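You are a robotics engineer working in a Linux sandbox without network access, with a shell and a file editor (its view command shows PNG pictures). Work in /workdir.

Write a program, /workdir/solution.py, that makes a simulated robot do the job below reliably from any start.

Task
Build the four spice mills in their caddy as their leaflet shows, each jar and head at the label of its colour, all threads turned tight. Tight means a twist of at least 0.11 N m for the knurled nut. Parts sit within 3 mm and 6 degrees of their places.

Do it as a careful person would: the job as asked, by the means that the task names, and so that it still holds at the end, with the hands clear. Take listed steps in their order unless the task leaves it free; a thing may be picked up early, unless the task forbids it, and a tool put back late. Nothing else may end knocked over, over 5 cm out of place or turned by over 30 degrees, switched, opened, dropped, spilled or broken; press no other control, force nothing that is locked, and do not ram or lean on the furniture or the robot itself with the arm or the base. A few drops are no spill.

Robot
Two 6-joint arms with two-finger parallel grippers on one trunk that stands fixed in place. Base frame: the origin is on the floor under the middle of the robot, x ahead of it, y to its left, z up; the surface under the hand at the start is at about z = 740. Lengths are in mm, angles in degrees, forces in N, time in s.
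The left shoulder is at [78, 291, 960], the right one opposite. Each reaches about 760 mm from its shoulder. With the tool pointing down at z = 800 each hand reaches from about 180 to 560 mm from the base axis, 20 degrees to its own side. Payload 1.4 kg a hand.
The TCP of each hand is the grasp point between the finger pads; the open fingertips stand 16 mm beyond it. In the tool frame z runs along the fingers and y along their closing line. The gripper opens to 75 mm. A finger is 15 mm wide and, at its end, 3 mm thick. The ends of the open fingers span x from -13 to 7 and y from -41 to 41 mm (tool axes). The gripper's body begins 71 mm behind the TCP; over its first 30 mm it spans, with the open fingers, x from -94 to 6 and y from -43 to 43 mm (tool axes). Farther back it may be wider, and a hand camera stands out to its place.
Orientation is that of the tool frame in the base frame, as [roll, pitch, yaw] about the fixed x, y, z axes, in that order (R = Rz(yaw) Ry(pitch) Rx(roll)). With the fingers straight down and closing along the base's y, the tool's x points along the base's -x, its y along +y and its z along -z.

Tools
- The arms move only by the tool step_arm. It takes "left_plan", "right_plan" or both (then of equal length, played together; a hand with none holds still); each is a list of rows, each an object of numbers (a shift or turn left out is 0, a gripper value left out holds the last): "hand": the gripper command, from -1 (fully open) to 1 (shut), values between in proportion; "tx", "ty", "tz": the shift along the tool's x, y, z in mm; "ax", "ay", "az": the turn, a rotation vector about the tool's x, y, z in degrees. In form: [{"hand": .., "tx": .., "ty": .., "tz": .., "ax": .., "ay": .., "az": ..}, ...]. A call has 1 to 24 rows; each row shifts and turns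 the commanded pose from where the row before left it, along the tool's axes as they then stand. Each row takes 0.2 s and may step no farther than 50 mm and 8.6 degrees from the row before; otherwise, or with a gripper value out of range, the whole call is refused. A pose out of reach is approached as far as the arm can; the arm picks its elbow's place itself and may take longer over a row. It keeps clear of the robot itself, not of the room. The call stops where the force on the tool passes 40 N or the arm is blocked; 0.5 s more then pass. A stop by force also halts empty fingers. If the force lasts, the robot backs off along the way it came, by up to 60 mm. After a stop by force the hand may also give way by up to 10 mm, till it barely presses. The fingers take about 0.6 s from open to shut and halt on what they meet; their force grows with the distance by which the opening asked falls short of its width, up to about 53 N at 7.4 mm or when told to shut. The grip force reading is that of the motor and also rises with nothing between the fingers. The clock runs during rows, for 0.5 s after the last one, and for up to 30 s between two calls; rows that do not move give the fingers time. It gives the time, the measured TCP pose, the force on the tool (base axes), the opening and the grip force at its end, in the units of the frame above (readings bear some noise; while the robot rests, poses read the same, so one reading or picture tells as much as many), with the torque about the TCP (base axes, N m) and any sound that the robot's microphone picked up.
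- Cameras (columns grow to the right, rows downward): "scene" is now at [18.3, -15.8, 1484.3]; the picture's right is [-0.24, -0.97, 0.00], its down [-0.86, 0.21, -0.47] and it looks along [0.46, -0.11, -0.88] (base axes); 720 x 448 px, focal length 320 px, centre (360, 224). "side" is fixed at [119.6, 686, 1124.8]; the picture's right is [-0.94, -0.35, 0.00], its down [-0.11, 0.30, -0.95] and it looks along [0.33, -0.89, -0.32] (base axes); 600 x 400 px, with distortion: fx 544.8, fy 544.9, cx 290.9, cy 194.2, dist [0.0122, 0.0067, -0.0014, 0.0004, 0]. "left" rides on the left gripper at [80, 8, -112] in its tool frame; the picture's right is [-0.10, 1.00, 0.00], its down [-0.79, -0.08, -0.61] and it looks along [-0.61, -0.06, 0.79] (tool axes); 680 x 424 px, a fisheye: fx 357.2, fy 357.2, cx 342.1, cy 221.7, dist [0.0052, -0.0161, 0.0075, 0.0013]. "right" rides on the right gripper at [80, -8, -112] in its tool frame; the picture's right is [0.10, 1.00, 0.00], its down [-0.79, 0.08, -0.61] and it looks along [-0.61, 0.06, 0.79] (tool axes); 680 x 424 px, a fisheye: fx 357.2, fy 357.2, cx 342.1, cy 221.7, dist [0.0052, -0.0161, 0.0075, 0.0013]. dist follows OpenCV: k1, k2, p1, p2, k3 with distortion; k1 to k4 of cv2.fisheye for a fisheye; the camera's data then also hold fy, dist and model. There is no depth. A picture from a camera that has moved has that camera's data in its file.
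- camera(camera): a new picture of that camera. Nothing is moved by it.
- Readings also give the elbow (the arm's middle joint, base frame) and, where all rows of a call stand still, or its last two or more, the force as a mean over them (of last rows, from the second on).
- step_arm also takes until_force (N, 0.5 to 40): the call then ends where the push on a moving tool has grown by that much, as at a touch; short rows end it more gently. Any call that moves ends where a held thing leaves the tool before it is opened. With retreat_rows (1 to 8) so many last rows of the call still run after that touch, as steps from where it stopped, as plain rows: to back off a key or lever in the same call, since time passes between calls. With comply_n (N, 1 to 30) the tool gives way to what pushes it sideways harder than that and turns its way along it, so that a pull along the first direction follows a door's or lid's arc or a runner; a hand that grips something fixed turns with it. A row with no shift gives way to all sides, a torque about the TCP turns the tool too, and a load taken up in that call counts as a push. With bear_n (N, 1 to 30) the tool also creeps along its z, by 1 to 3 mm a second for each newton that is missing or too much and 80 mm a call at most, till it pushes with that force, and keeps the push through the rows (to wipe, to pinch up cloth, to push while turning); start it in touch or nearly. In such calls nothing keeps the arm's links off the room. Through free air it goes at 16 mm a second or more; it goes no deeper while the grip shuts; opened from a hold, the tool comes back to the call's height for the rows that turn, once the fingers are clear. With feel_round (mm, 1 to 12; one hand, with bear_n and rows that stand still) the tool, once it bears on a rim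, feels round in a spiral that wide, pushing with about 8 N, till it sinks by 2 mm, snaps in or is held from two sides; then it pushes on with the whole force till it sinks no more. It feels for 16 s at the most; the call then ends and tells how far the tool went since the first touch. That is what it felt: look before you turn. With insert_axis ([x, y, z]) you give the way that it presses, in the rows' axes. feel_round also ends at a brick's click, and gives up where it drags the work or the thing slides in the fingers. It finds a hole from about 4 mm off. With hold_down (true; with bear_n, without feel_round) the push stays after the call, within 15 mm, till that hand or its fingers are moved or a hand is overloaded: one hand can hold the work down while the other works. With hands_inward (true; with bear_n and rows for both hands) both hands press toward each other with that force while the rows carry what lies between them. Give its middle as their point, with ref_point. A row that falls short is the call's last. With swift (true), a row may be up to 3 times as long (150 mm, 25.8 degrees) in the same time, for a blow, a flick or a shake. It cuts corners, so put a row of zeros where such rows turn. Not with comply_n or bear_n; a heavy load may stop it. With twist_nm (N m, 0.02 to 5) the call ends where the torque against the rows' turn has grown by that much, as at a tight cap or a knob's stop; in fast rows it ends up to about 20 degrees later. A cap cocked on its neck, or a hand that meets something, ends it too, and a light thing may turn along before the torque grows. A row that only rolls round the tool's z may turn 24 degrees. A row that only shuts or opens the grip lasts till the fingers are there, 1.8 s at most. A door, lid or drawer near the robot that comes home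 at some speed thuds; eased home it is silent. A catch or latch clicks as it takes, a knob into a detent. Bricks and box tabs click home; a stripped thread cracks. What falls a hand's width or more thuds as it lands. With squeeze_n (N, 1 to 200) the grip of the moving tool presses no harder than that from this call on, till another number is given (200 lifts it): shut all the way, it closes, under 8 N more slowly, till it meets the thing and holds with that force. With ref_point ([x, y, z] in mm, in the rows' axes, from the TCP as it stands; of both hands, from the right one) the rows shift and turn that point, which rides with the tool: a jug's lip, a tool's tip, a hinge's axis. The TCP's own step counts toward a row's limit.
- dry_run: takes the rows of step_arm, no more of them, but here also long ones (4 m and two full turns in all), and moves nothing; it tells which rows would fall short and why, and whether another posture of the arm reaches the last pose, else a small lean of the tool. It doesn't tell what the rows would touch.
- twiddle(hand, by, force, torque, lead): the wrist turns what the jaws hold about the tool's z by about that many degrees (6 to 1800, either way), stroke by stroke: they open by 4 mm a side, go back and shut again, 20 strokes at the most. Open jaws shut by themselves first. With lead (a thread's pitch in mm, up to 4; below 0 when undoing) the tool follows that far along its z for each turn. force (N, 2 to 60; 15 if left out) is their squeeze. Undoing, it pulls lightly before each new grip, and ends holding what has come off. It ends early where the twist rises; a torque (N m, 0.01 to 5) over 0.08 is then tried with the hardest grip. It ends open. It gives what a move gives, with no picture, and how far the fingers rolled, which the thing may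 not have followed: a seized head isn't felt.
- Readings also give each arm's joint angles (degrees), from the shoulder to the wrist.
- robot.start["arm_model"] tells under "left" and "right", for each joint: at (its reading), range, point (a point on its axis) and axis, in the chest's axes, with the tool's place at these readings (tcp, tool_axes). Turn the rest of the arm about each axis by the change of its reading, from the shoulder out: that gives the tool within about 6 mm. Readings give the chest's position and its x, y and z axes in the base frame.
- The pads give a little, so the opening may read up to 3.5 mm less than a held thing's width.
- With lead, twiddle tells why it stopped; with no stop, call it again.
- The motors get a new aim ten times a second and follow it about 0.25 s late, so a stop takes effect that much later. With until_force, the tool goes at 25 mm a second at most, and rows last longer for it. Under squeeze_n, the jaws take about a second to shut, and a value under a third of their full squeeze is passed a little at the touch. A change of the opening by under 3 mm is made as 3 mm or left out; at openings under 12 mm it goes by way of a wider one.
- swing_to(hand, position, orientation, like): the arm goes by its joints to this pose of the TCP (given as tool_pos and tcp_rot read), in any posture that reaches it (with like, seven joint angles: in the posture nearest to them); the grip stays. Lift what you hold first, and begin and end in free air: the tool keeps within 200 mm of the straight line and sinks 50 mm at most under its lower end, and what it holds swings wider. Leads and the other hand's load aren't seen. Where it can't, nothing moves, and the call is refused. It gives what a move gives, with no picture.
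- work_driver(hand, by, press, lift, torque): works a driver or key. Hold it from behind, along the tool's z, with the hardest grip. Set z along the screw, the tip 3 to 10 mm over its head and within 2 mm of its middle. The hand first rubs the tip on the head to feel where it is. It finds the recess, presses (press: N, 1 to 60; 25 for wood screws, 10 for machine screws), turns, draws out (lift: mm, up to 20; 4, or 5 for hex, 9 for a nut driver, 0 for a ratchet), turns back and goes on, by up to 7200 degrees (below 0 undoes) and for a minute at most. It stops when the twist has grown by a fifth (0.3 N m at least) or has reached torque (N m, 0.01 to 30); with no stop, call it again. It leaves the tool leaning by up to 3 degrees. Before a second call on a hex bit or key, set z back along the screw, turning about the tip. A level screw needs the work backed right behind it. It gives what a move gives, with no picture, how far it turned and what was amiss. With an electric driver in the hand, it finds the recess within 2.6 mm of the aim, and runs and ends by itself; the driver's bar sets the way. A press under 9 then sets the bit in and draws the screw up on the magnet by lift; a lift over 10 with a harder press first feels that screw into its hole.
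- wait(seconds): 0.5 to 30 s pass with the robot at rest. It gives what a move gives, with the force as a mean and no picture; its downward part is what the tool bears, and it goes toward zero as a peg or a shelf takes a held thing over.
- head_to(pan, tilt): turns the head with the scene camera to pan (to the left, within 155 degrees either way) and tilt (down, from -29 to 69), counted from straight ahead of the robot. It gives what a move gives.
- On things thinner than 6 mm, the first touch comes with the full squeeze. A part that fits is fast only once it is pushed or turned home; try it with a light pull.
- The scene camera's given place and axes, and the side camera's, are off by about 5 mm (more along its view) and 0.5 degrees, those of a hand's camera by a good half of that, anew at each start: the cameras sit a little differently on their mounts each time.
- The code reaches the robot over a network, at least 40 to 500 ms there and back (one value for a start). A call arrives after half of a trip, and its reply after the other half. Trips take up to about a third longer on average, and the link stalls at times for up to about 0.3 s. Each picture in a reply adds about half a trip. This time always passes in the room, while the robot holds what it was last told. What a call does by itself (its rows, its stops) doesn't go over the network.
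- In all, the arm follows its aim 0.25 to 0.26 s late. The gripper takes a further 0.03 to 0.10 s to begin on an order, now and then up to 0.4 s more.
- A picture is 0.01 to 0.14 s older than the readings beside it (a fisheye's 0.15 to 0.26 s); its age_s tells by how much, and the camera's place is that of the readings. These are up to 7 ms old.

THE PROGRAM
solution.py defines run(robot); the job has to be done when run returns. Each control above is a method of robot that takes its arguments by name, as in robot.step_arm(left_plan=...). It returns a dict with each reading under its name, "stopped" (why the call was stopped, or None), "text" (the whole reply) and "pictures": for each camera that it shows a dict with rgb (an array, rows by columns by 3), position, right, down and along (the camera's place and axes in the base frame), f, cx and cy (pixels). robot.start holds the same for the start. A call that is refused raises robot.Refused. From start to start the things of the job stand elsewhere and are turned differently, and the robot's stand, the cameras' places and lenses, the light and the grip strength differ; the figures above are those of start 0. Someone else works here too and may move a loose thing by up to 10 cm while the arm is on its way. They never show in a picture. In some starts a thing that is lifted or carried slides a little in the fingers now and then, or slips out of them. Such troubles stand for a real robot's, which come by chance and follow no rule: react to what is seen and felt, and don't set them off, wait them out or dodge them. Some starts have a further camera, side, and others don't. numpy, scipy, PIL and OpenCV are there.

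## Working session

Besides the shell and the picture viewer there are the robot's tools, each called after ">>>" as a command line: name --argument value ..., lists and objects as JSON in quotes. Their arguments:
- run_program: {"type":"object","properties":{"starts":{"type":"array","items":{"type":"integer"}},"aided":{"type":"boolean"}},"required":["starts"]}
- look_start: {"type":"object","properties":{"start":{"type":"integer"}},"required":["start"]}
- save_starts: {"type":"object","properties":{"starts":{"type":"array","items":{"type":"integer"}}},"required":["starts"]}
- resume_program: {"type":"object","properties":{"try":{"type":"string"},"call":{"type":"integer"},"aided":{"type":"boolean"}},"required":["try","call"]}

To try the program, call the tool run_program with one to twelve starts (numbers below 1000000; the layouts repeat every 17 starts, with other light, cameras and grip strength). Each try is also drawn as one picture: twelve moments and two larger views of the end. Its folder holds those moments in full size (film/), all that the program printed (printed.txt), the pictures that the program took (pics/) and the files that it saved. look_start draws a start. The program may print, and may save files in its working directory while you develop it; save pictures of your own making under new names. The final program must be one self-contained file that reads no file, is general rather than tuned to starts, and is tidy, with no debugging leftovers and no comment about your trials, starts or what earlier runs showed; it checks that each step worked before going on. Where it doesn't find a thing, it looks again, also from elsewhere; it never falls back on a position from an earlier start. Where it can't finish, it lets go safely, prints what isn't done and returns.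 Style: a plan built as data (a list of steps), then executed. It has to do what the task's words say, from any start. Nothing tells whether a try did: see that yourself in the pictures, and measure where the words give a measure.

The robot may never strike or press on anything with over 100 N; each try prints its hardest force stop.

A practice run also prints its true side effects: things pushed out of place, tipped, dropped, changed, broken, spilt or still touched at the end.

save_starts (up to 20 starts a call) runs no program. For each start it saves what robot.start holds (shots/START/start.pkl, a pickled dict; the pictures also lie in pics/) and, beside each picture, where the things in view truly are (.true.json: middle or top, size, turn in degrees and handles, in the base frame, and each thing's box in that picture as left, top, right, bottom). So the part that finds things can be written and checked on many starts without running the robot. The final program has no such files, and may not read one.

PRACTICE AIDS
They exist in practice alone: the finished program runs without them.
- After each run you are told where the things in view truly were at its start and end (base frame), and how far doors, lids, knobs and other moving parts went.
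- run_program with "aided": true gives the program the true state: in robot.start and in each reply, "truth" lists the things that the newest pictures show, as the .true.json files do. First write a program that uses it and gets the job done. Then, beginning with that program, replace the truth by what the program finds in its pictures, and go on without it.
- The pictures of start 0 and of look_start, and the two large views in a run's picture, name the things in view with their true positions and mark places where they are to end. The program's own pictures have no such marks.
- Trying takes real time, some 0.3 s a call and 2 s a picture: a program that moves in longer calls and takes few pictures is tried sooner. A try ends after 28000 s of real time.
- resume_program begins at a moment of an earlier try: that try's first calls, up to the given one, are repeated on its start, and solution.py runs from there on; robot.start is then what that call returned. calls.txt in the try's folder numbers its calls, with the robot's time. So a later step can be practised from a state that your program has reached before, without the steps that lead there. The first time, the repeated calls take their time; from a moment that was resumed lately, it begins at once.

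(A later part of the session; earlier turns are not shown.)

```bash
cd /workdir && cat src/30_calib.py src/40_shapes.py src/45_find.py
```

```text
# ---------------------------------------------------------------- calibration

def matched_rays(views):
    """Rays (camera axes) of features that two views share, with the numbers of the two views."""
    finder = cv2.SIFT_create(1200, contrastThreshold=0.02, enable_precise_upscale=True)
    features = []
    for view in views:
        points, codes = finder.detectAndCompute(cv2.cvtColor(view.rgb, cv2.COLOR_RGB2GRAY), view.clear())
        features.append((view.bearings([p.pt for p in points]), np.sqrt(codes / codes.sum(1, keepdims=True))))
    pairs, rays = [], []
    for i, (rays_i, codes_i) in enumerate(features):
        for j, (rays_j, codes_j) in enumerate(features[:i]):
            likeness = codes_i @ codes_j.T
            every, best = np.arange(len(codes_i)), likeness.argmax(1)
            top, mutual = likeness[every, best], likeness.argmax(0)[best] == every
            likeness[every, best] = 0
            ratio = (1 - top) / (1.001 - likeness.max(1))
            kept = [k for k in np.argsort(ratio)[:150] if ratio[k] < 0.55 and mutual[k]]
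            if len(kept) >= 12:
                pairs += [(i, j)] * len(kept)
                rays += [(rays_i[k], rays_j[best[k]]) for k in kept]
    return np.array(pairs), np.array(rays)


def calibrate(arms, views):
    """Fit each arm's joint offsets, camera mount and base so that the rays of shared features meet; gives where."""
    pairs, rays = matched_rays(views)
    if len(pairs) < 500:
        raise Trouble("the hand cameras see too little to calibrate the arms")
    doubts = [2 * DEG] * 6 + [3.0] * 3 + [0.3 * DEG] * 3 + [8.0] * 3 + [0.4 * DEG] * 2
    size = len(doubts)
    first = {side: size * k for k, side in enumerate(arms)}
    shared = size * len(arms)
    spread = np.r_[np.tile(doubts, len(arms)), np.tile([0.3] * 3 + [0.06 * DEG] * 3, len(views))]
    mounts = {side: arm.mount for side, arm in arms.items()}

    def camera(view, values):
        arm, (place, axes) = arms[view.side], mounts[view.side]
        arm.offsets = values[:6].copy()
        arm.mount = place + values[6:9], turn(values[9:12]) @ axes
        arm.chain.tilt = turn(np.r_[values[15:17], 0])
        arm.chain.shift = arm.chain.points[1] - arm.chain.tilt @ arm.chain.points[1] + values[12:15]
        view.tcp, view.tool = arm.chain.pose(view.joints + arm.offsets)
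        return view.tcp + view.tool @ arm.mount[0], view.tool @ arm.mount[1]

    def miss(base, a, b):
        across_a, across_b = np.cross(base, a), np.cross(base, b)
        return 357 * (across_a * b).sum(1) / np.sqrt((across_a ** 2 + across_b ** 2).sum(1) + 1e-9)

    x = np.zeros(len(spread))
    nudges = np.diag([0.01] * 3 + [1e-5] * 3)
    for scale in (30, 20, 12, 8, 5, 3, 2, 1.5, 1, 0.8, 0.6, 0.6, 0.6, 0.6, 0.6, 0.6):
        link = np.zeros((len(views), 6, len(x)))
        for k, view in enumerate(views):
            at, own = first[view.side], slice(shared + 6 * k, shared + 6 * k + 6)
            nudged = [camera(view, x[at:at + size] + step) for step in np.eye(size) * 1e-5]
            place, axes = camera(view, x[at:at + size])
            for n, (place2, axes2) in enumerate(nudged):
                link[k, :, at + n] = np.r_[place2 - place, turn_of(axes2 @ axes.T)] / 1e-5
            link[k, :, own] = np.eye(6) * (scale < 3)
            view.place, view.axes = place + x[own][:3], turn(x[own][3:]) @ axes
        places, axes = np.array([v.place for v in views]), np.array([v.axes for v in views])
        a, b = np.einsum("nkij,nkj->kni", axes[pairs], rays)
        base = places[pairs[:, 1]] - places[pairs[:, 0]]
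        error = miss(base, a, b)
        slopes = [(miss(base - n[:3], a + np.cross(n[3:], a), b) - error) / n.sum() for n in nudges]
        slopes += [(miss(base + n[:3], a, b + np.cross(n[3:], b)) - error) / n.sum() for n in nudges]
        normal = np.cross(a, b)
        reach = (np.cross(base, b) * normal).sum(1) / (normal ** 2).sum(1)
        height = places[pairs[:, 0], 2] + reach * a[:, 2]
        weight = ((reach > 80) & (reach < 1200) & (height > 600)) / (1 + (error / scale) ** 2) / scale
        slopes = np.array(slopes).T * weight[:, None]
        columns = (6 * pairs[:, :, None] + np.arange(6)).ravel()
        design = sparse.csr_matrix((slopes.ravel(), columns, 12 * np.arange(len(pairs) + 1)), (len(pairs), 6 * len(views)))
        link = link.reshape(-1, len(x))
        curvature = link.T @ ((design.T @ design) @ link) + np.diag(spread ** -2.0)
        x -= np.linalg.solve(curvature, link.T @ (design.T @ (error * weight)) + x / spread ** 2)
    agreeing = np.mean(np.abs(error) < 1)
    DEV.update(x=x, agreeing=agreeing, pairs=pairs, error=error, points=places[pairs[:, 0]] + reach[:, None] * a, cov=np.linalg.inv(curvature))  #DEV
    sides = np.array([view.side for view in views])[pairs]
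    across = np.mean(np.abs(error[sides[:, 0] != sides[:, 1]]) < 1)
    note('calibration', round(agreeing, 2), round(across, 2), np.degrees(x[:6]), np.degrees(x[17:23]), x[34:].reshape(-1, 6)[:, :3].std(0))  #DEV
    if min(agreeing, across) < 0.25:
        raise Trouble("the arms could not be calibrated")
    return (places[pairs[:, 0]] + reach[:, None] * a)[np.abs(error) < 0.5]


# ---------------------------------------------------------------- outlines

def circle(radius, height, count=48):
    angle = (np.arange(count) + 0.5) * 2 * np.pi / count
    outward = np.stack([np.cos(angle), np.sin(angle), 0 * angle], -1)
    return radius * outward + height * UP, outward


def rim(radius, height, facing=0, count=48):
    """A level circle: all of it, or the part of an outer (1) or inner (-1) wall's foot that faces the eye."""
    points, outward = circle(radius, height, count)

    def edge(eye):
        seen = facing * (unit(eye - points) * outward).sum(1) > (0.12 if facing else -1)
        return points[seen], np.cross(UP, outward)[seen]
    return edge


def flanks(foot, top, count=8):
    """The two side contours of a cone from foot to top, each given as radius and height."""
    share = (np.arange(count)[:, None] + 0.5) / count
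    radius, height = ((1 - share) * foot + share * top).T
    slope = (top[0] - foot[0]) / (top[1] - foot[1])

    def edge(eye):
        cosine = (foot[0] + slope * (eye[2] - foot[1])) / (np.hypot(eye[0], eye[1]) + 1e-9)
        if abs(cosine) > 0.9:
            return np.zeros((2, 0, 3))
        angle = np.arctan2(eye[1], eye[0]) + np.repeat([1, -1], count) * np.arccos(cosine)
        outward = np.stack([np.cos(angle), np.sin(angle), 0 * angle], -1)
        return np.tile(radius, 2)[:, None] * outward + np.tile(height, 2)[:, None] * UP, unit(slope * outward + UP)
    return edge


def line(start, end, normal=UP, count=8):
    """A straight edge of a face; it shows where the face does."""
    start, end = np.array(start, float), np.array(end, float)
    points = start + (np.arange(count)[:, None] + 0.5) / count * (end - start)

    def edge(eye):
        seen = unit(eye - points) @ normal > 0.15
        return points[seen], np.tile(unit(end - start), (seen.sum(), 1))
    return edge


def shifted(edge, shift):
    def moved(eye):
        points, tangents = edge(eye - shift)
        return points + shift, tangents
    return moved


def outline(edges, eye):
    points, tangents = zip(*(edge(eye) for edge in edges))
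    return np.concatenate(points), np.concatenate(tangents)


def edge_field(rgb, blur=0.8, reach=2.5, floor=0.035):
    """Strength and doubled direction of the edges at each pixel, freed of their contrast."""
    image = cv2.GaussianBlur(np.sqrt(rgb.astype(np.float32) + 4), (0, 0), blur)
    across, down = (cv2.Scharr(image, -1, *order, scale=1 / 32) for order in ((1, 0), (0, 1)))
    level = cv2.GaussianBlur((across ** 2 + down ** 2).sum(2), (0, 0), reach) + 3 * floor ** 2
    return np.dstack([(across ** 2 - down ** 2).sum(2), 2 * (across * down).sum(2)]) / level[..., None]


def sample(image, pixels):
    pixels = pixels.astype(np.float32)
    return cv2.remap(image, pixels[..., 0], pixels[..., 1], cv2.INTER_LINEAR)


class Match:
    """How well a thing's outline lies on the edges of some views, for poses near a given one."""

    def __init__(self, edges, views, place, axes=np.eye(3), hidden=None):
        self.terms, self.count = [], 0
        for view in views:
            points, tangents = outline(edges, (view.place - place) @ axes)
            if not len(points):
                continue
            world = place + points @ axes.T
            pixels = view.project(world)
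            along = view.project(world + 0.1 * tangents @ axes.T) - pixels
            seen = view.shows(pixels) & (np.linalg.norm(along, axis=1) > 0.01)
            if hidden is not None:
                seen &= ~hidden(view, world)
            if seen.sum() > 0.25 * len(points):
                x, y = unit(along[seen]).T
                self.terms.append((view, points[seen], np.stack([y * y - x * x, -2 * x * y], -1)))
                self.count += seen.sum()

    def each(self, places, axes):
        """Support of each point in each view, for a list of poses."""
        for view, points, direction in self.terms:
            world = places[:, None] + points @ np.swapaxes(axes, -1, -2)
            yield np.maximum((sample(view.edges(), view.project(world)) * direction).sum(-1), -0.3)

    def __call__(self, places, axes):
        return sum((support.sum(1) for support in self.each(places, axes)), np.zeros(len(places))) / max(self.count, 1)


# ---------------------------------------------------------------- the things of the job

TABLE = 740.0
AREA = (200, 800, -620, 380)
FLOOR, RIM = 12.0, 29.5
POCKETS = 78.0 * np.array([1.5, 0.5, -0.5, -1.5])
COLOURS = {"blue": (40, 80, 160), "red": (165, 45, 45), "black": (50, 50, 50), "green": (50, 125, 65)}


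def rectangle(x, y, half_x, half_y, height):
    corners = [(x + a * half_x, y + b * half_y, height) for a, b in ((1, 1), (-1, 1), (-1, -1), (1, -1))]
    return [line(corners[k - 1], corners[k], count=5) for k in range(4)]


def jar_face(axes):
    edges = [((22.5, -18, z), (22.5, 18, z)) for z in (31.5, 49.5)]
    edges += [((22.5, y, 32), (22.5, y, 49)) for y in (-18, 18)] + [((21, y, 8), (21, y, 62)) for y in (-21, 21)]
    return [line(axes @ start, axes @ end, axes[:, 0], 6) for start, end in edges]


COLLAR = [rim(18.8, 91.3), rim(16.3, 91.3), rim(18.8, 79, 1), flanks((18.8, 79), (18.8, 91), 4), flanks((2.7, 96), (2.7, 118))]
GLASS = [edge for k in range(4) for edge in jar_face(about_z(k * np.pi / 2))]
OUTLINES = {
    "jar": COLLAR + GLASS,
    "ring": [rim(15.2, 17), rim(11.2, 17), rim(15.2, 0, 1), flanks((15.2, 0), (15.2, 17), 5)],
    "cone": [rim(7.3, 26, count=24), rim(3.2, 26, count=16), rim(9.8, 0, 1, 32),
             flanks((9.9, 0), (7.8, 15), 5), flanks((7.3, 16), (7.3, 26), 4)],
    "head": [rim(21.8, 30, 1, 40), rim(22.6, 28.9, 1, 40), rim(22.55, 29.5, -1, 64), rim(3, 30, count=16),
             rim(22.55, 0, 1, 64), flanks((22.6, 0), (22.6, 28))],
    "nut": [rim(7.6, 14, count=32), rim(11, 10.5, count=32), rim(11, 0, 1, 32), flanks((11, 0), (11, 10.5), 3)],
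    "caddy": [edge for y in POCKETS for edge in rectangle(0, y, 24.5, 24.5, RIM) + rectangle(0, y, 29.5, 29.5, RIM)
              + rectangle(-42.8, y, 7.5, 30.8, FLOOR)],
}
HOLES = [shifted(rim(1.6, 30, count=8), 16.9 * outward) for outward in about_z(np.arange(12) * 30 * DEG)[:, 0]]
# Solids: middle and half of the length, half width, rounding, bottom, top.
SOLIDS = {
    "jar": [(0, 21, 21, 1.5, 0, 77), (0, 0, 0, 18.8, 77, 91.3), (0, 0, 0, 2.7, 91, 119.5)],
    "ring": [(0, 0, 0, 15.2, 0, 17)],
    "cone": [(0, 0, 0, 9.8, 0, 5), (0, 0, 0, 8.3, 5, 15), (0, 0, 0, 7.3, 15, 26)],
    "head": [(0, 0, 0, 22.6, 0, 30)],
    "nut": [(0, 0, 0, 11, 0, 10.5), (0, 0, 0, 8.5, 10, 14)],
    "caddy": [(0, 29.5, 146.5, 0, 0, RIM), (-10.5, 43, 156, 0, 0, FLOOR)],
    "leaflet": [(77, 80, 215, 0, -100, 310)],
    "bench": [(0, 150, 500, 0, -300, 0)],
}
TOPS = {"jar": (91.3, [18.8, 16.3]), "head": (30, [22.5]), "ring": (17, [15.2, 11.2]), "cone": (26, [7.3, 3.2]), "nut": (12.5, [7.6, 11])}


class Thing:
    """A thing of a kind, with the place of its foot's middle and its axes."""

    def __init__(self, kind, place, axes=np.eye(3), score=0.0):
        self.kind, self.place, self.axes, self.score, self.colour = kind, np.array(place, float), axes, score, None

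    def __str__(self):
        return f"{self.colour} {self.kind}" if self.colour else self.kind

    @property
    def yaw(self):
        return np.arctan2(self.axes[1, 0], self.axes[0, 0])

    def distance(self, points):
        x, y, z = np.moveaxis((points - self.place) @ self.axes, -1, 0)
        nearest = np.inf
        for middle, half_x, half_y, rounding, bottom, top in SOLIDS[self.kind]:
            a, b = np.abs(x - middle) - half_x, np.abs(y) - half_y
            aside = np.hypot(np.maximum(a, 0), np.maximum(b, 0)) + np.minimum(np.maximum(a, b), 0) - rounding
            nearest = np.minimum(nearest, np.maximum(aside, np.maximum(bottom - z, z - top)))
        return nearest

    def hull(self):
        """Points on its surface."""
        outward = circle(1, 0, 12)[1]
        return np.concatenate([outward * (rounding + 1.3 * half) + height * UP
                               for _, half, _, rounding, bottom, top in SOLIDS[self.kind] for height in (bottom, top)])

    def balls(self):
        return np.pad(self.place + self.hull() @ self.axes.T, ((0, 0), (0, 1)))


def covered_by(things):
    """A test of which points these things hide from a view."""
    def hidden(view, points):
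        probes = points + np.geomspace(1.5, 220, 26)[:, None, None] * unit(view.place - points)
        probes = np.where(np.linalg.norm(probes - points, axis=-1, keepdims=True) < np.linalg.norm(view.place - points[0]), probes, view.place)
        return np.any([(thing.distance(probes) < -1.0).any(0) for thing in things] + [np.zeros(len(points), bool)], 0)
    return hidden


def nearby(views, place, reach=430):
    return [view for view in views if np.linalg.norm(view.place - place) < reach]


def refine(thing, views, sideways=3.0, upward=0.0, edges=None, hidden=None):
    """Move and turn a standing thing to where its outline fits several views best."""
    edges = edges or OUTLINES[thing.kind]
    turning = {"jar": 3.0, "caddy": 1.0}.get(thing.kind, 0.0) * DEG * (edges is not COLLAR)
    for reach, rise, step in ((sideways, upward, 1.0), (0.75, min(upward, 0.75), 0.25)):
        match = Match(edges, views, thing.place, thing.axes, hidden)
        places = thing.place + lattice(span(reach, step), span(reach, step), span(rise, step))
        thing.place = places[match(places, thing.axes).argmax()]
        axes = about_z(span(1, 0.1) * turning) @ thing.axes
        scores = match(np.tile(thing.place, (len(axes), 1)), axes)
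        thing.axes, thing.score = axes[scores.argmax()], scores.max()
    thing.seen = len(match.terms)
    return thing


def fit(thing, view, doubts, reach=4.0, hidden=None, frame=np.eye(3)):
    """The thing at that pose, near its present one, which fits a close view best.

    `doubts` tell how well its place (mm) and its turn (degrees) along the axes of `frame` are known.
    """
    edges = OUTLINES[thing.kind]
    doubts = np.array(doubts) * [1, 1, 1, DEG, DEG, DEG] + 1e-9
    middle, own = SOLIDS[thing.kind][0][5] / 2 * UP, thing.axes

    def poses(changes):
        axes = turn(changes[:, 3:] @ frame.T) @ own
        return thing.place + changes[:, :3] @ frame.T + (own - axes) @ middle, axes

    def shifts(half, step):
        return np.pad(lattice(span(half, step), span(half, step)) @ np.linalg.svd(sight[None])[2][1:], ((0, 0), (0, 3)))

    sight = unit((view.place - thing.place) @ frame)
    changes = shifts(reach, 0.4)
    mean = changes[Match(edges, [view], thing.place, own, hidden)(*poses(changes)).argmax()]
    if thing.kind == "head":
        edges, changes, trials = edges + HOLES, mean + shifts(1.2, 0.3), []
        for own in thing.axes @ about_z(np.arange(0, 30, 1.5) * DEG):
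            scores = Match(edges, [view], thing.place, own, hidden)(*poses(changes))
            trials.append((scores.max(), own, changes[scores.argmax()]))
        _, own, mean = max(trials, key=lambda trial: trial[0])
    mean[:3] -= sight * (mean[:3] @ (sight / doubts[:3] ** 2)) / (sight @ (sight / doubts[:3] ** 2))
    place, axes = poses(mean[None])
    match = Match(edges, [view], place[0], axes[0], hidden)
    spread, chance = np.diag(np.minimum(doubts, [0.7] * 3 + [4 * DEG] * 3) ** 2), np.random.default_rng(0)
    for _ in range(14):
        changes = mean + chance.standard_normal((240, 6)) @ np.linalg.cholesky(spread + np.diag((0.01 * doubts) ** 2)).T
        merit = 8 * match(*poses(changes)) - 2 * np.log1p((changes / doubts) ** 2 / 4).sum(1)
        best = changes[np.argsort(-merit)[:30]]
        mean, spread = best.mean(0), 0.3 * spread + 0.7 * (best - mean).T @ (best - mean) / len(best)
    place, axes = poses(mean[None])
    return Thing(thing.kind, place[0], axes[0], match(place, axes)[0])


def jar_axes(jar, views):
    turns = about_z(np.arange(-45, 45, 2.0) * DEG)
    return turns[np.argmax([Match(GLASS, views, jar.place, axes)(jar.place[None], axes)[0] for axes in turns])]


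def level_cells(area, cell, height):
    return np.dstack(np.meshgrid(np.arange(*area[:2], cell), np.arange(*area[2:], cell), [height], indexing="ij"))


def level_field(views, height, area, cell):
    """The edges of all views, laid on one level and averaged."""
    cells, total, count = level_cells(area, cell, height), 0, 0
    for view in views:
        pixels = view.project(cells)
        near = np.linalg.norm(cells - view.place, axis=-1) < 450
        seen = cv2.erode((view.shows(pixels) & near).astype(np.uint8), np.ones((5, 5)))
        total, count = total + edge_field(sample(view.rgb, pixels), 0.8, 3.0, 0.05) * seen[..., None], count + seen
    return cells, total / (count[..., None] + 2.0).astype(np.float32)


def correlate(field, points, tangents, cell):
    """Support, at each cell, of level edges about that cell."""
    half = int(np.abs(points[:, :2]).max() / cell) + 4
    kernel = np.zeros((2 * half + 1, 2 * half + 1, 2), np.float32)
    y, x = tangents[:, :2].T
    np.add.at(kernel, tuple((points[:, :2] / cell + half).round().astype(int).T), np.stack([y * y - x * x, -2 * x * y], -1))
    kernel = cv2.GaussianBlur(kernel, (0, 0), 0.7) / len(points)
    return sum(cv2.filter2D(field[..., k], -1, kernel[..., k], borderType=cv2.BORDER_CONSTANT) for k in (0, 1))


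def candidates(kind, views, known=(), screens=(), area=AREA, count=10, upward=0.0, cell=1.25):
    """The likeliest standing things of a kind, the best first; known things and other screens may hide them."""
    height, radii = TOPS[kind]
    cells, field = level_field(views, TABLE + height, area, cell)
    support = correlate(field, *outline([rim(radius, 0, count=120) for radius in radii], UP), cell)
    peaks = np.argwhere(support == ndimage.maximum_filter(support, 15))
    found = []
    for row, column in peaks[np.argsort(-support[tuple(peaks.T)])]:
        thing = Thing(kind, cells[row, column] - height * UP)
        if len(found) == count or any(other.distance(thing.place + 5 * UP) < 0.6 * max(radii) for other in [*known, *found]):
            continue
        near = nearby(views, thing.place)
        hidden = covered_by([other for other in [*known, *screens] if 0 < other.distance(thing.place + 5 * UP) < 220])
        if kind == "jar":
            thing.axes = jar_axes(refine(thing, near, 3, upward, COLLAR), near)
        found.append(refine(thing, near, 3, upward, hidden=hidden))
    return sorted(found, key=lambda thing: -thing.score)


def find_caddy(views, upward=8.0, cell=1.5):
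    found = []
    for height in span(upward, 4):
        cells, field = level_field(views, TABLE + height + RIM, AREA, cell)
        points, tangents = outline(OUTLINES["caddy"], 1000 * UP)
        rims = points[:, 2] > 20
        for axes in about_z(span(45, 1.5) * DEG):
            support = correlate(field, points[rims] @ axes.T, tangents[rims] @ axes.T, cell)
            found.append(Thing("caddy", cells.reshape(-1, 3)[support.argmax()] - RIM * UP, axes, support.max()))
    caddy = max(found, key=lambda thing: thing.score)
    return refine(caddy, nearby(views, caddy.place), 3, 4)


def colour_at(points, views, hidden):
    """The usual colour at some points, over the views that show them."""
    colours = [np.zeros((0, 3))]
    for view in views:
        pixels = view.project(points)
        colours.append(sample(view.rgb, pixels[None])[0][view.shows(pixels) & ~hidden(view, points)])
    return np.median(np.concatenate(colours), 0)


def name_colours(seen):
    """Share out the four colours' names among four colours seen."""
    def hue(rgb):
        logs = np.log(np.array(rgb, float) + 8)
        return logs - logs.mean(-1, keepdims=True)
    unlike = np.linalg.norm(hue(seen)[:, None] - 0.7 * hue(list(COLOURS.values())), axis=-1)
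    return [list(COLOURS)[k] for k in linear_sum_assignment(unlike ** 2)[1]]
```

```bash
cd /workdir && cat src/50_room.py src/55_plan.py src/60_job.py src/70_skills.py
```

```text
# ---------------------------------------------------------------- keeping clear

def hand_balls(width):
    """Centres (tool frame) and radii of balls that stand for the hand, its wrist and its camera."""
    slices = [(16.5, -11, 3), (4, -17, 7), (-12, -28, 11), (-30, -42, 18), (-50, -64, 26), (-62, -90, 27)]
    balls = [(x, side * (width / 2 + y), z, 0) for z, back, thickness in slices
             for x in np.linspace(back, 6, 3) for y in (0, thickness) for side in (1, -1)]
    balls += [(x, y, -68, 2) for x in np.linspace(-92, 4, 5) for y in np.linspace(-40, 40, 5)]
    balls += [(-44, 0, -110, 42), (-44, 0, -166, 48), (15, 0, -122, 12), (45, 0, -122, 12), (84, 0, -118, 24)]
    return np.array(balls, float)


class Room:
    """What stands on and round the table."""

    CELL = 5.0

    def __init__(self):
        self.things = [Thing("bench", (15, 0, 872))]
        self.free = None

    def without(self, *things):
        return [thing for thing in self.things if thing not in things]

    def parts(self, kind):
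        return [thing for thing in self.things if thing.kind == kind]

    def map_table(self, views):
        """Note how far each spot of the table lies from anything that is not bare table or a known thing."""
        cells = level_cells(AREA, self.CELL, TABLE)
        apart = np.min([thing.distance(cells + 5 * UP) for thing in self.things if thing.kind in TOPS], 0)
        votes, count = 0, 0
        for view in views:
            pixels = view.project(cells)
            seen = view.shows(pixels)
            logs = np.log(sample(cv2.blur(view.rgb, (3, 3)), pixels) + 8.0)
            tint, bare = logs[..., 2] - logs[..., 0], seen & (apart > 8) & (apart < 20)
            if bare.sum() > 30:
                usual = np.median(tint[bare])
                votes, count = votes + (seen & (np.abs(tint - usual) < max(0.5 * abs(usual), 0.08))), count + seen
        known = np.min([thing.distance(cells + 5 * UP) for thing in self.things], 0) < 12
        self.free = ndimage.distance_transform_edt((votes > 0.35 * count) | known) * self.CELL

    def bare_round(self, points):
        cells = (points[..., :2] - [AREA[0], AREA[2]]) / self.CELL
        return ndimage.map_coordinates(self.free, np.moveaxis(cells, -1, 0), order=1, mode="nearest")

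    def gap(self, tcp, rot, balls, things=None):
        """The least room (mm) that balls in the tool's frame have, at each of several poses."""
        points = tcp[..., None, :] + balls[:, :3] @ np.swapaxes(rot, -1, -2)
        room = points[..., 2] - TABLE + 4
        low, high = points.reshape(-1, 3).min(0), points.reshape(-1, 3).max(0)
        for thing in self.things if things is None else things:
            if thing.kind not in TOPS or np.linalg.norm(np.clip(thing.place, low, high)[:2] - thing.place[:2]) < 90:
                room = np.minimum(room, thing.distance(points))
        return (room - balls[:, 3]).min(-1)

    def crowding(self, tcp, rot, balls):
        """How far (mm) low parts of the hand come into the unknown things on the table."""
        points = tcp[..., None, :] + balls[:, :3] @ np.swapaxes(rot, -1, -2)
        depth = np.minimum(TABLE + 30 - points[..., 2], 8 - self.bare_round(points)) + balls[:, 3]
        return np.clip(depth.max(-1), 0, 10)


def find_leaflet(points, caddy):
    """The upright plane of features behind the caddy."""
    local = (points - caddy.place) @ caddy.axes
    local = local[(np.abs(local - [170, 0, 180]) < [140, 220, 130]).all(1)]
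    terms, weights = np.c_[np.ones(len(local)), local[:, 1:]], np.ones(len(local))
    if len(local) < 100:
        return []
    for scale in (30, 10, 5, 3, 2, 2):
        plane = np.linalg.lstsq(terms * weights[:, None], local[:, 0] * weights, rcond=None)[0]
        weights = 1 / (1 + ((local[:, 0] - terms @ plane) / scale) ** 2)
    normal = unit(np.r_[1, -plane[1:]])
    level = unit(np.cross(UP, normal))
    return [Thing("leaflet", caddy.place + caddy.axes @ [plane[0], 0, 0], caddy.axes @ np.array([normal, level, np.cross(normal, level)]).T)]


# ---------------------------------------------------------------- choosing grips

PAD = np.array([-1.0, 0.0, 11.0])
# Per kind: height of the fingertips over its foot, its width there, the opening and the squeeze.
GRIPS = {"jar": (49, 45, 68, 25), "ring": (8, 30, 46, 12), "cone": (17.5, 14.5, 32, 12), "head": (10, 45.5, 62, 15), "nut": (2, 22, 38, 15)}
LEANS = np.arange(-15, 56, 5) * DEG
HEADINGS = span(135, 7.5) * DEG
RISES = np.array([0, 15, 30, 45, 65, 85, 105, 125, 150.0])


def grip_pose(kind, foot, rot):
    """Where the TCP stands when the tool, with these axes, holds a standing thing."""
    lowest = np.maximum(-(rot @ ([4.5, 0, 16] - PAD))[..., 2], -(rot @ ([-10, 0, 16] - PAD))[..., 2])
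    return foot + (GRIPS[kind][0] + lowest)[..., None] * UP - rot @ PAD


def lane(tcp, rot, rise):
    """The way out of a working pose: straight up at first, then also back along the tool."""
    rise = np.asarray(rise)[..., None]
    return tcp + np.minimum(rise, 45) * UP + np.maximum(rise - 45, 0) * unit(UP - rot[..., 2])


def posture_cost(arm, q):
    low, high = arm.chain.limits.T + arm.offsets
    tight = np.minimum(np.minimum(q - low, high - q).min(-1), (q[..., 2] - arm.offsets[2] - STRAIGHT - 12 * DEG) / 2) / DEG
    return np.maximum(12 - tight, 0) / 8 + ((q[..., 4] / DEG - 90) / 45) ** 2 + (q[..., 5] / DEG / 90) ** 2


class Grip:
    """A way for an arm to hold a standing thing at a place, with the length of the lane that leads there."""

    def __init__(self, arm, rot, rise, cost):
        self.arm, self.rot, self.rise, self.cost = arm, rot, rise, cost


def grips_at(room, arm, thing, beside, own=()):
    """The best grip for each lean on a thing, among the things beside it; its own supports may be touched."""
    headings = thing.yaw + span(180, 90) * DEG if thing.kind == "jar" else HEADINGS
    leans, headings = lattice(LEANS, headings).T
    rot = attitude(headings, leans)
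    tcp = lane(grip_pose(thing.kind, thing.place, rot)[:, None], rot[:, None], RISES)
    q = arm.chain.solve(tcp, np.broadcast_to(rot[:, None], tcp.shape + (3,)))
    reached = arm.reaches(q)
    kept = reached[:, :4].all(1)
    if not kept.any():
        return {}
    leans, rot, tcp, q, reached = leans[kept], rot[kept][:, None], tcp[kept], q[kept], reached[kept]
    balls = hand_balls(GRIPS[thing.kind][2])
    carried = np.pad(thing.hull(), ((0, 0), (0, 1))), thing.place + tcp - tcp[:, :1], thing.axes
    others = [other for other in beside if other not in own]
    gap = room.gap(tcp, rot, balls, others)
    gap[:, 1:] = np.minimum(gap, room.gap(*carried[1:], carried[0], others))[:, 1:]
    spare = np.minimum(room.gap(tcp, rot, balls, [*beside, thing]), room.gap(*carried[1:], carried[0], beside))
    usable = np.cumprod(reached & (gap > 3), 1) * (RISES >= 45)
    end = np.argmax(usable * np.minimum(spare, 20), 1)
    every = np.arange(len(end))
    cost = (posture_cost(arm, q[:, 0]) + ((leans / DEG - 10) / 25) ** 2 + np.maximum(20 - spare[every, end], 0) / 4
            + np.maximum(10 - np.minimum.accumulate(gap, 1)[every, end], 0) / 3 + room.crowding(tcp[:, 0], rot[:, 0], balls) / 3)
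    best = {}
    for k in np.argsort(cost):
        if usable[k, end[k]] and spare[k, end[k]] > 8:
            best.setdefault(leans[k], Grip(arm, rot[k, 0], RISES[end[k]], cost[k]))
    return best


def best_pair(takes, gives):
    """The cheapest pair of grips of one arm with the same lean, or None."""
    pairs = [(take[lean], give[lean]) for take, give in zip(takes, gives) for lean in take if lean in give]
    return min(pairs, key=lambda pair: pair[0].cost + pair[1].cost, default=None)


def free_spots(room, beside, radius, count=14):
    """Bare spots of the table, spread out, those near both arms first."""
    cells = level_cells(AREA, 10.0, TABLE).reshape(-1, 3)
    space = np.min([other.distance(cells + 5 * UP) for other in beside] + [room.bare_round(cells)], 0) - radius
    merit = np.hypot(cells[:, 0] - 330, cells[:, 1] + 50) - 4 * np.minimum(space, 40)
    spots = []
    for k in np.argsort(merit):
        if space[k] > 15 and len(spots) < count and all(np.linalg.norm(cells[k] - spot) > 55 for spot in spots):
            spots.append(cells[k])
    return spots


def plan_carry(room, arms, thing, goal, own=()):
    """The next leg on a thing's way to its goal: a grip to take it, a grip to give it and where it then stands.

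    Where no one grip serves both ends well, the leg ends on a bare spot of the table.
    """
    beside = room.without(thing)
    takes = [grips_at(room, arm, thing, beside) for arm in arms]
    gives = [grips_at(room, arm, goal, beside, own) for arm in arms]
    legs, direct = [], best_pair(takes, gives)
    if direct:
        legs.append((direct[0].cost + direct[1].cost, *direct, goal))
    if any(takes) and any(gives) and (not direct or legs[0][0] > 9):
        for spot in free_spots(room, beside, np.linalg.norm(thing.hull()[:, :2], axis=1).max()):
            for yaw in span(30, 30) * DEG if thing.kind == "jar" else [0.0]:
                stop = Thing(thing.kind, spot, about_z(yaw))
                there = [grips_at(room, arm, stop, beside) for arm in arms]
                first, second = best_pair(takes, there), best_pair(there, gives)
                if first and second:
                    legs.append((3 + 0.5 * (first[1].cost + second[0].cost) + first[0].cost + second[1].cost, *first, stop))
    if not legs:
        raise Trouble(f"no arm can {'take' if not any(takes) else 'bring'} the {thing}")
    return min(legs, key=lambda leg: leg[0])[1:]


# ---------------------------------------------------------------- moving about and looking

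# Poses for the first look round: TCP, heading, lean and sway.
SURVEY = {
    "right": [(290, -460, 950, -10, -6, 0), (400, -470, 920, 25, 25, 6), (430, -350, 900, -30, 38, -5), (330, -330, 900, 45, 0, 5),
              (400, -260, 900, -55, 5, 0), (260, -200, 970, -15, -10, -8), (430, -180, 920, 5, 22, 8), (380, -120, 910, 70, 10, -6),
              (400, -60, 930, -40, 8, 0), (440, -20, 950, 15, 38, -6), (290, -30, 940, 45, -2, 8), (370, 70, 940, 10, 20, 0)],
    "left": [(280, 260, 970, -20, -8, 0), (420, 280, 940, -45, 15, 6), (450, 220, 950, 5, 38, -6), (370, 170, 930, 40, 5, 6),
             (260, 130, 960, -10, -6, -8), (430, 110, 930, -10, 20, 0), (380, 60, 930, -85, 8, -6), (450, 20, 940, -30, 40, 8),
             (370, 10, 930, 15, 14, 0), (290, -30, 940, -55, 4, 6), (380, -110, 925, -20, 30, -6)]}
SURE = {"jar": 0.65, "head": 0.85, "ring": 0.85, "cone": 0.78, "nut": 0.78, "caddy": 0.8}
OVERHEAD = 140.0


class Hands:
    """Both arms in their room; one works while the other waits aside."""

    def __init__(self, robot):
        self.arms = {side: Arm(robot, side) for side in ("left", "right")}
        self.room = Room()
        self.busy = None
        self.load = None

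    def travel(self, arm, tcp, rot, width=None):
        """Go to a pose in free air, drawing up over all that stands on the table."""
        if self.busy not in (None, arm):
            self.park()
        self.busy = arm
        ends, hand = (arm.links(), arm.joints_for(tcp, rot)), np.r_[hand_balls(arm.width), hand_balls(width or arm.width)]
        balls = hand if self.load is None else np.r_[hand, self.load.balls()]

        def drawn_up(q, share):
            high = q.copy()
            high[1:4] = 3 * DEG, 95 * DEG, min(q[1:4].sum() - 98 * DEG, arm.ranges()[1][3] - 6 * DEG)
            return q + share * (high - q)

        def poses(start, end):
            path = np.linspace(start, end, int(np.abs(end - start).max() / DEG / 2) + 2)
            return map(np.array, zip(*map(arm.chain.pose, path)))

        shares = (0, 0.1, 0.2, 0.35, 0.5, 0.75, 1)
        leads = [{share: self.room.gap(*poses(q, drawn_up(q, share)), balls) for share in shares} for q in ends]
        ways = []
        for pair in sorted(itertools.product(shares, shares), key=sum):
            vias = [drawn_up(q, share) for q, share in zip(ends, pair)]
            between = list(poses(*vias))
            if self.room.gap(*between, hand, []).min() < OVERHEAD and sum(pair) < 2:
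                continue
            gap = np.r_[leads[0][pair[0]], self.room.gap(*between, balls), leads[1][pair[1]][::-1]]
            steps = np.arange(len(gap))
            wanted = np.minimum(24, np.minimum(gap[0] + 1.5 * steps, gap[-1] + 1.5 * steps[::-1]) - 4)
            ways.append(((gap - wanted).min(), vias))
            if ways[-1][0] > 0:
                break
        spare, vias = max(ways, key=lambda way: way[0])
        if spare < 0: note('TIGHT WAY', round(spare, 1))  #DEV
        if spare < -14:
            raise Trouble(f"the {arm.side} arm has no free way")
        goals = [via for via, end in zip(vias, ends) if np.abs(via - end).max() > DEG]
        arm.sweep(*goals, ends[1], hand=None if width is None else 1 - width / 37.5)

    def park(self):
        if self.busy is not None:
            self.travel(self.busy, *self.busy.aside)
            self.busy = None

    def look_at(self, place, unlike=(), distance=230, arms=None):
        """A new view of a place, from a clear line of sight and another side than some earlier views."""
        heading, lean, away = lattice(span(120, 15) * DEG, np.arange(-10, 51, 10) * DEG, distance + np.array([0, 50, 100, 160])).T
        rot = attitude(heading, lean)
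        sight = rot @ [-np.sin(17 * DEG), 0, np.cos(17 * DEG)]
        eye = place - away[:, None] * sight
        tcp = eye - rot @ [80, 0, -112]
        probes = place - np.arange(20, 200, 12.0)[:, None, None] * sight
        blocking = [thing for thing in self.room.things if thing.distance(place) > 12 or thing.kind not in TOPS]
        cost = away / 100 + ((np.arccos(-sight[:, 2]) / DEG - 35) / 25) ** 2
        cost += np.clip(12 - np.min([thing.distance(probes).min(0) for thing in blocking], 0), 0, 20) / 5
        for view in unlike:
            cost += np.maximum(40 - np.arccos(np.clip(sight @ unit(place - view.place), -1, 1)) / DEG, 0) / 12
        cost[self.room.gap(tcp, rot, hand_balls(75)) < 28] = np.inf
        choices = []
        for arm in arms or self.arms.values():
            q = arm.chain.solve(tcp, rot)
            total = np.where(arm.reaches(q), cost + 0.5 * posture_cost(arm, q) + 1.0 * (arm is not self.busy), np.inf)
            choices.append((total.min(), arm, total.argmin()))
        total, arm, k = min(choices, key=lambda choice: choice[0])
        if total == np.inf:
            return []
        self.travel(arm, tcp[k], rot[k], 75)
        return [arm.look()]

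    def move_frame(self, rot, shift, views):
        """Turn and shift the frame in which the arms, some views and the things are told."""
        for arm in self.arms.values():
            arm.chain.tilt, arm.chain.shift = rot @ arm.chain.tilt, rot @ arm.chain.shift + shift
        for view in views:
            view.tcp, view.tool = rot @ view.tcp + shift, rot @ view.tool
            view.place, view.axes = rot @ view.place + shift, rot @ view.axes
        for thing in self.room.things[1:]:
            thing.place = rot @ thing.place + shift

    def look_round(self):
        views = []
        for arm in self.arms.values():
            arm.sweep(arm.chain.solve(*arm.aside))
        for side, poses in SURVEY.items():
            arm = self.arms[side]
            for *tcp, heading, lean, sway in poses:
                arm.sweep(arm.chain.solve(np.array(tcp, float), attitude(heading * DEG, lean * DEG) @ turn([sway * DEG, 0, 0])))
                views.append(arm.look())
            arm.sweep(arm.chain.solve(*arm.aside))
        return views

    def take_stock(self, views, upward=0.0):
        """List the parts that the views show for sure; gives the doubtful ones that might make up the full count."""
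        jars = self.room.parts("jar")
        self.room.things = [thing for thing in self.room.things if thing.kind not in TOPS]
        doubtful = []
        for kind in TOPS:
            found = candidates(kind, views, self.room.things, jars if kind == "jar" else (), upward=upward)
            sure = [thing for thing in found if thing.score > SURE[kind] and thing.seen > 1][:4]
            note(kind, [(t.place.round().tolist(), round(t.score, 2), t.seen) for t in found[:6]])  #DEV
            self.room.things += sure
            doubtful += [thing for thing in found if thing not in sure][:2 * (4 - len(sure))]
        return doubtful

    def survey(self):
        """Calibrate the arms, level their frame on the table and find everything."""
        views = self.look_round()
        points = calibrate(self.arms, views)
        self.caddy = find_caddy(views)
        if self.caddy.score < SURE["caddy"]:
            raise Trouble("the caddy was not found")
        self.room.things += [self.caddy] + find_leaflet(points, self.caddy)
        self.move_frame(np.eye(3), (TABLE - self.caddy.place[2]) * UP, views)
        self.take_stock(views, upward=4)
        marks = np.array([thing.place for thing in self.room.things if thing.kind in ("caddy", "ring", "cone", "head")])
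        middle = marks.mean(0)
        slope = np.linalg.lstsq(np.r_[marks[:, :2] - middle[:2], 100 * np.eye(2)], np.r_[marks[:, 2] - middle[2], 0, 0], rcond=None)[0]
        rot = turn([-slope[1], slope[0], 0])
        self.move_frame(rot, np.r_[middle[:2], TABLE] - rot @ middle, views)
        note('level', slope / DEG, middle, [round(t.place[2] - TABLE, 1) for t in self.room.things[1:]])  #DEV
        corners = [(-120, 330), (0, 330), (120, 290), (65, 100), (65, -100), (120, -290), (0, -330), (-120, -330)]
        for x, y in corners * 2:
            place = self.caddy.place + self.caddy.axes @ [x, y, 10]
            good = [view for view in nearby(views, place, 330) if view.shows(view.project(place[None]))[0]
                    and not covered_by(self.room.things)(view, place[None])[0]]
            if len(good) < 3:
                views += self.look_at(place, good, 260)
        for _ in range(3):
            doubtful = self.take_stock(views)
            if not doubtful:
                break
            for thing in doubtful:
                views += self.look_at(thing.place, nearby(views, thing.place, 300))
        refine(self.caddy, nearby(views, self.caddy.place), 1, 1, hidden=covered_by(self.room.without(self.caddy)))
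        self.room.map_table(views)
        self.name_things(views)
        return views

    def name_things(self, views):
        patch = lattice(span(1, 0.5), span(1, 0.5))
        spots = {"head": circle(10, 30, 12)[0],
                 "jar": np.concatenate([np.c_[np.full(25, 22.5), patch * [15, 7] + [0, 40.5]] @ about_z(k * np.pi / 2) for k in range(4)])}
        for kind, points in spots.items():
            things = self.room.parts(kind)
            hidden = covered_by(self.room.things)
            seen = [colour_at(thing.place + points @ thing.axes.T, nearby(views, thing.place), hidden) for thing in things]
            for thing, colour in zip(things, name_colours(seen)):
                thing.colour = colour
            note(kind, seen, [t.colour for t in things])  #DEV
        labels = [self.caddy.place + np.c_[patch * [6, 28] + [-42.8, y], np.full(25, FLOOR)] @ self.caddy.axes.T for y in POCKETS]
        seen = [colour_at(points, nearby(views, self.caddy.place), covered_by(self.room.things)) for points in labels]
        self.pockets = dict(zip(name_colours(seen), POCKETS))
        note('pockets', seen, self.pockets)  #DEV


# ---------------------------------------------------------------- taking and giving

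SEATS = {"jar": 12.0, "ring": 85.0, "cone": 85.0, "head": 83.0, "nut": 113.0}


class Job(Hands):
    """The skills of the job."""

    def in_hand(self, arm):
        tcp, rot = arm.pose()
        return Thing(self.load.kind, tcp + rot @ self.load.place, rot @ self.load.axes)

    def hold(self, arm, thing):
        tcp, rot = arm.pose()
        self.load = Thing(thing.kind, (thing.place - tcp) @ rot, rot.T @ thing.axes)

    def spot(self, view, thing, reach=5.0, others=()):
        """Correct where a standing thing is by a close view; gives how well it fits."""
        found = fit(thing, [view], (3, 3, 0.4, 0, 0, 3 * (thing.kind == "jar")), reach, covered_by([*self.room.without(thing), *others]))
        note('spot', thing, found.place - thing.place, round((found.yaw - thing.yaw) / DEG, 1), round(found.score, 2))  #DEV
        snap(f'spot {thing.kind} {found.score:.2f}', view, found)  #DEV
        return found

    def check_load(self, arm, view, doubts=(1.5, 0.5, 0.7, 0.5, 2, 0)):
        held = self.in_hand(arm)
        found = fit(held, [view], doubts, 3.0, frame=view.tool)
        note('load', found.kind, (found.place - held.place) @ view.tool, turn_of(view.tool.T @ found.axes @ held.axes.T @ view.tool) / DEG, round(found.score, 2))  #DEV
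        snap(f'load {found.kind} {found.score:.2f}', view, found)  #DEV
        self.hold(arm, found)
        return found.score

    def take(self, thing, grip):
        arm, rot = grip.arm, grip.rot
        _, width, opening, squeeze = GRIPS[thing.kind]
        self.travel(arm, lane(grip_pose(thing.kind, thing.place, rot), rot, grip.rise), rot, opening)
        for rise in (25, 0):
            found = self.spot(arm.look(), thing)
            rot = about_z(found.yaw - thing.yaw) @ rot if thing.kind == "jar" else rot
            thing.place, thing.axes = found.place, found.axes
            tcp = grip_pose(thing.kind, thing.place, rot)
            arm.glide(lane(tcp, rot, rise), rot)
        arm.settle(tcp, rot, PAD, (0.8, 0.8, 0.8, 1, 1, 1))
        note('settle', DEV['settle'][-1])  #DEV
        found = self.spot(arm.look(), thing)
        before = arm.pose()
        arm.shut(squeeze)
        note('shut', arm.width, arm.reply[arm.side + '_grasp_force'], arm.pose()[0] - before[0])  #DEV
        self.hold(arm, found)
        note('in hand', self.load.place)  #DEV
        self.load.place[1] = 0
        self.check_load(arm, arm.look())
        self.room.things.remove(thing)
        for rise in (45, grip.rise):
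            arm.glide(lane(tcp, rot, rise), rot)
        self.check_load(arm, arm.look())

    def tool_for(self, goal, rot):
        """The pose of the tool, near these axes, that brings the load to a goal."""
        axes = rot @ self.load.axes
        rot = turn(np.cross(axes[:, 2], goal.axes[:, 2])) @ rot
        if goal.kind == "jar":
            axes = goal.axes.T @ rot @ self.load.axes
            rot = about_z(-wrap(np.arctan2(axes[1, 0], axes[0, 0]), np.pi / 2)) @ rot
        return goal.place - rot @ self.load.place, rot
```

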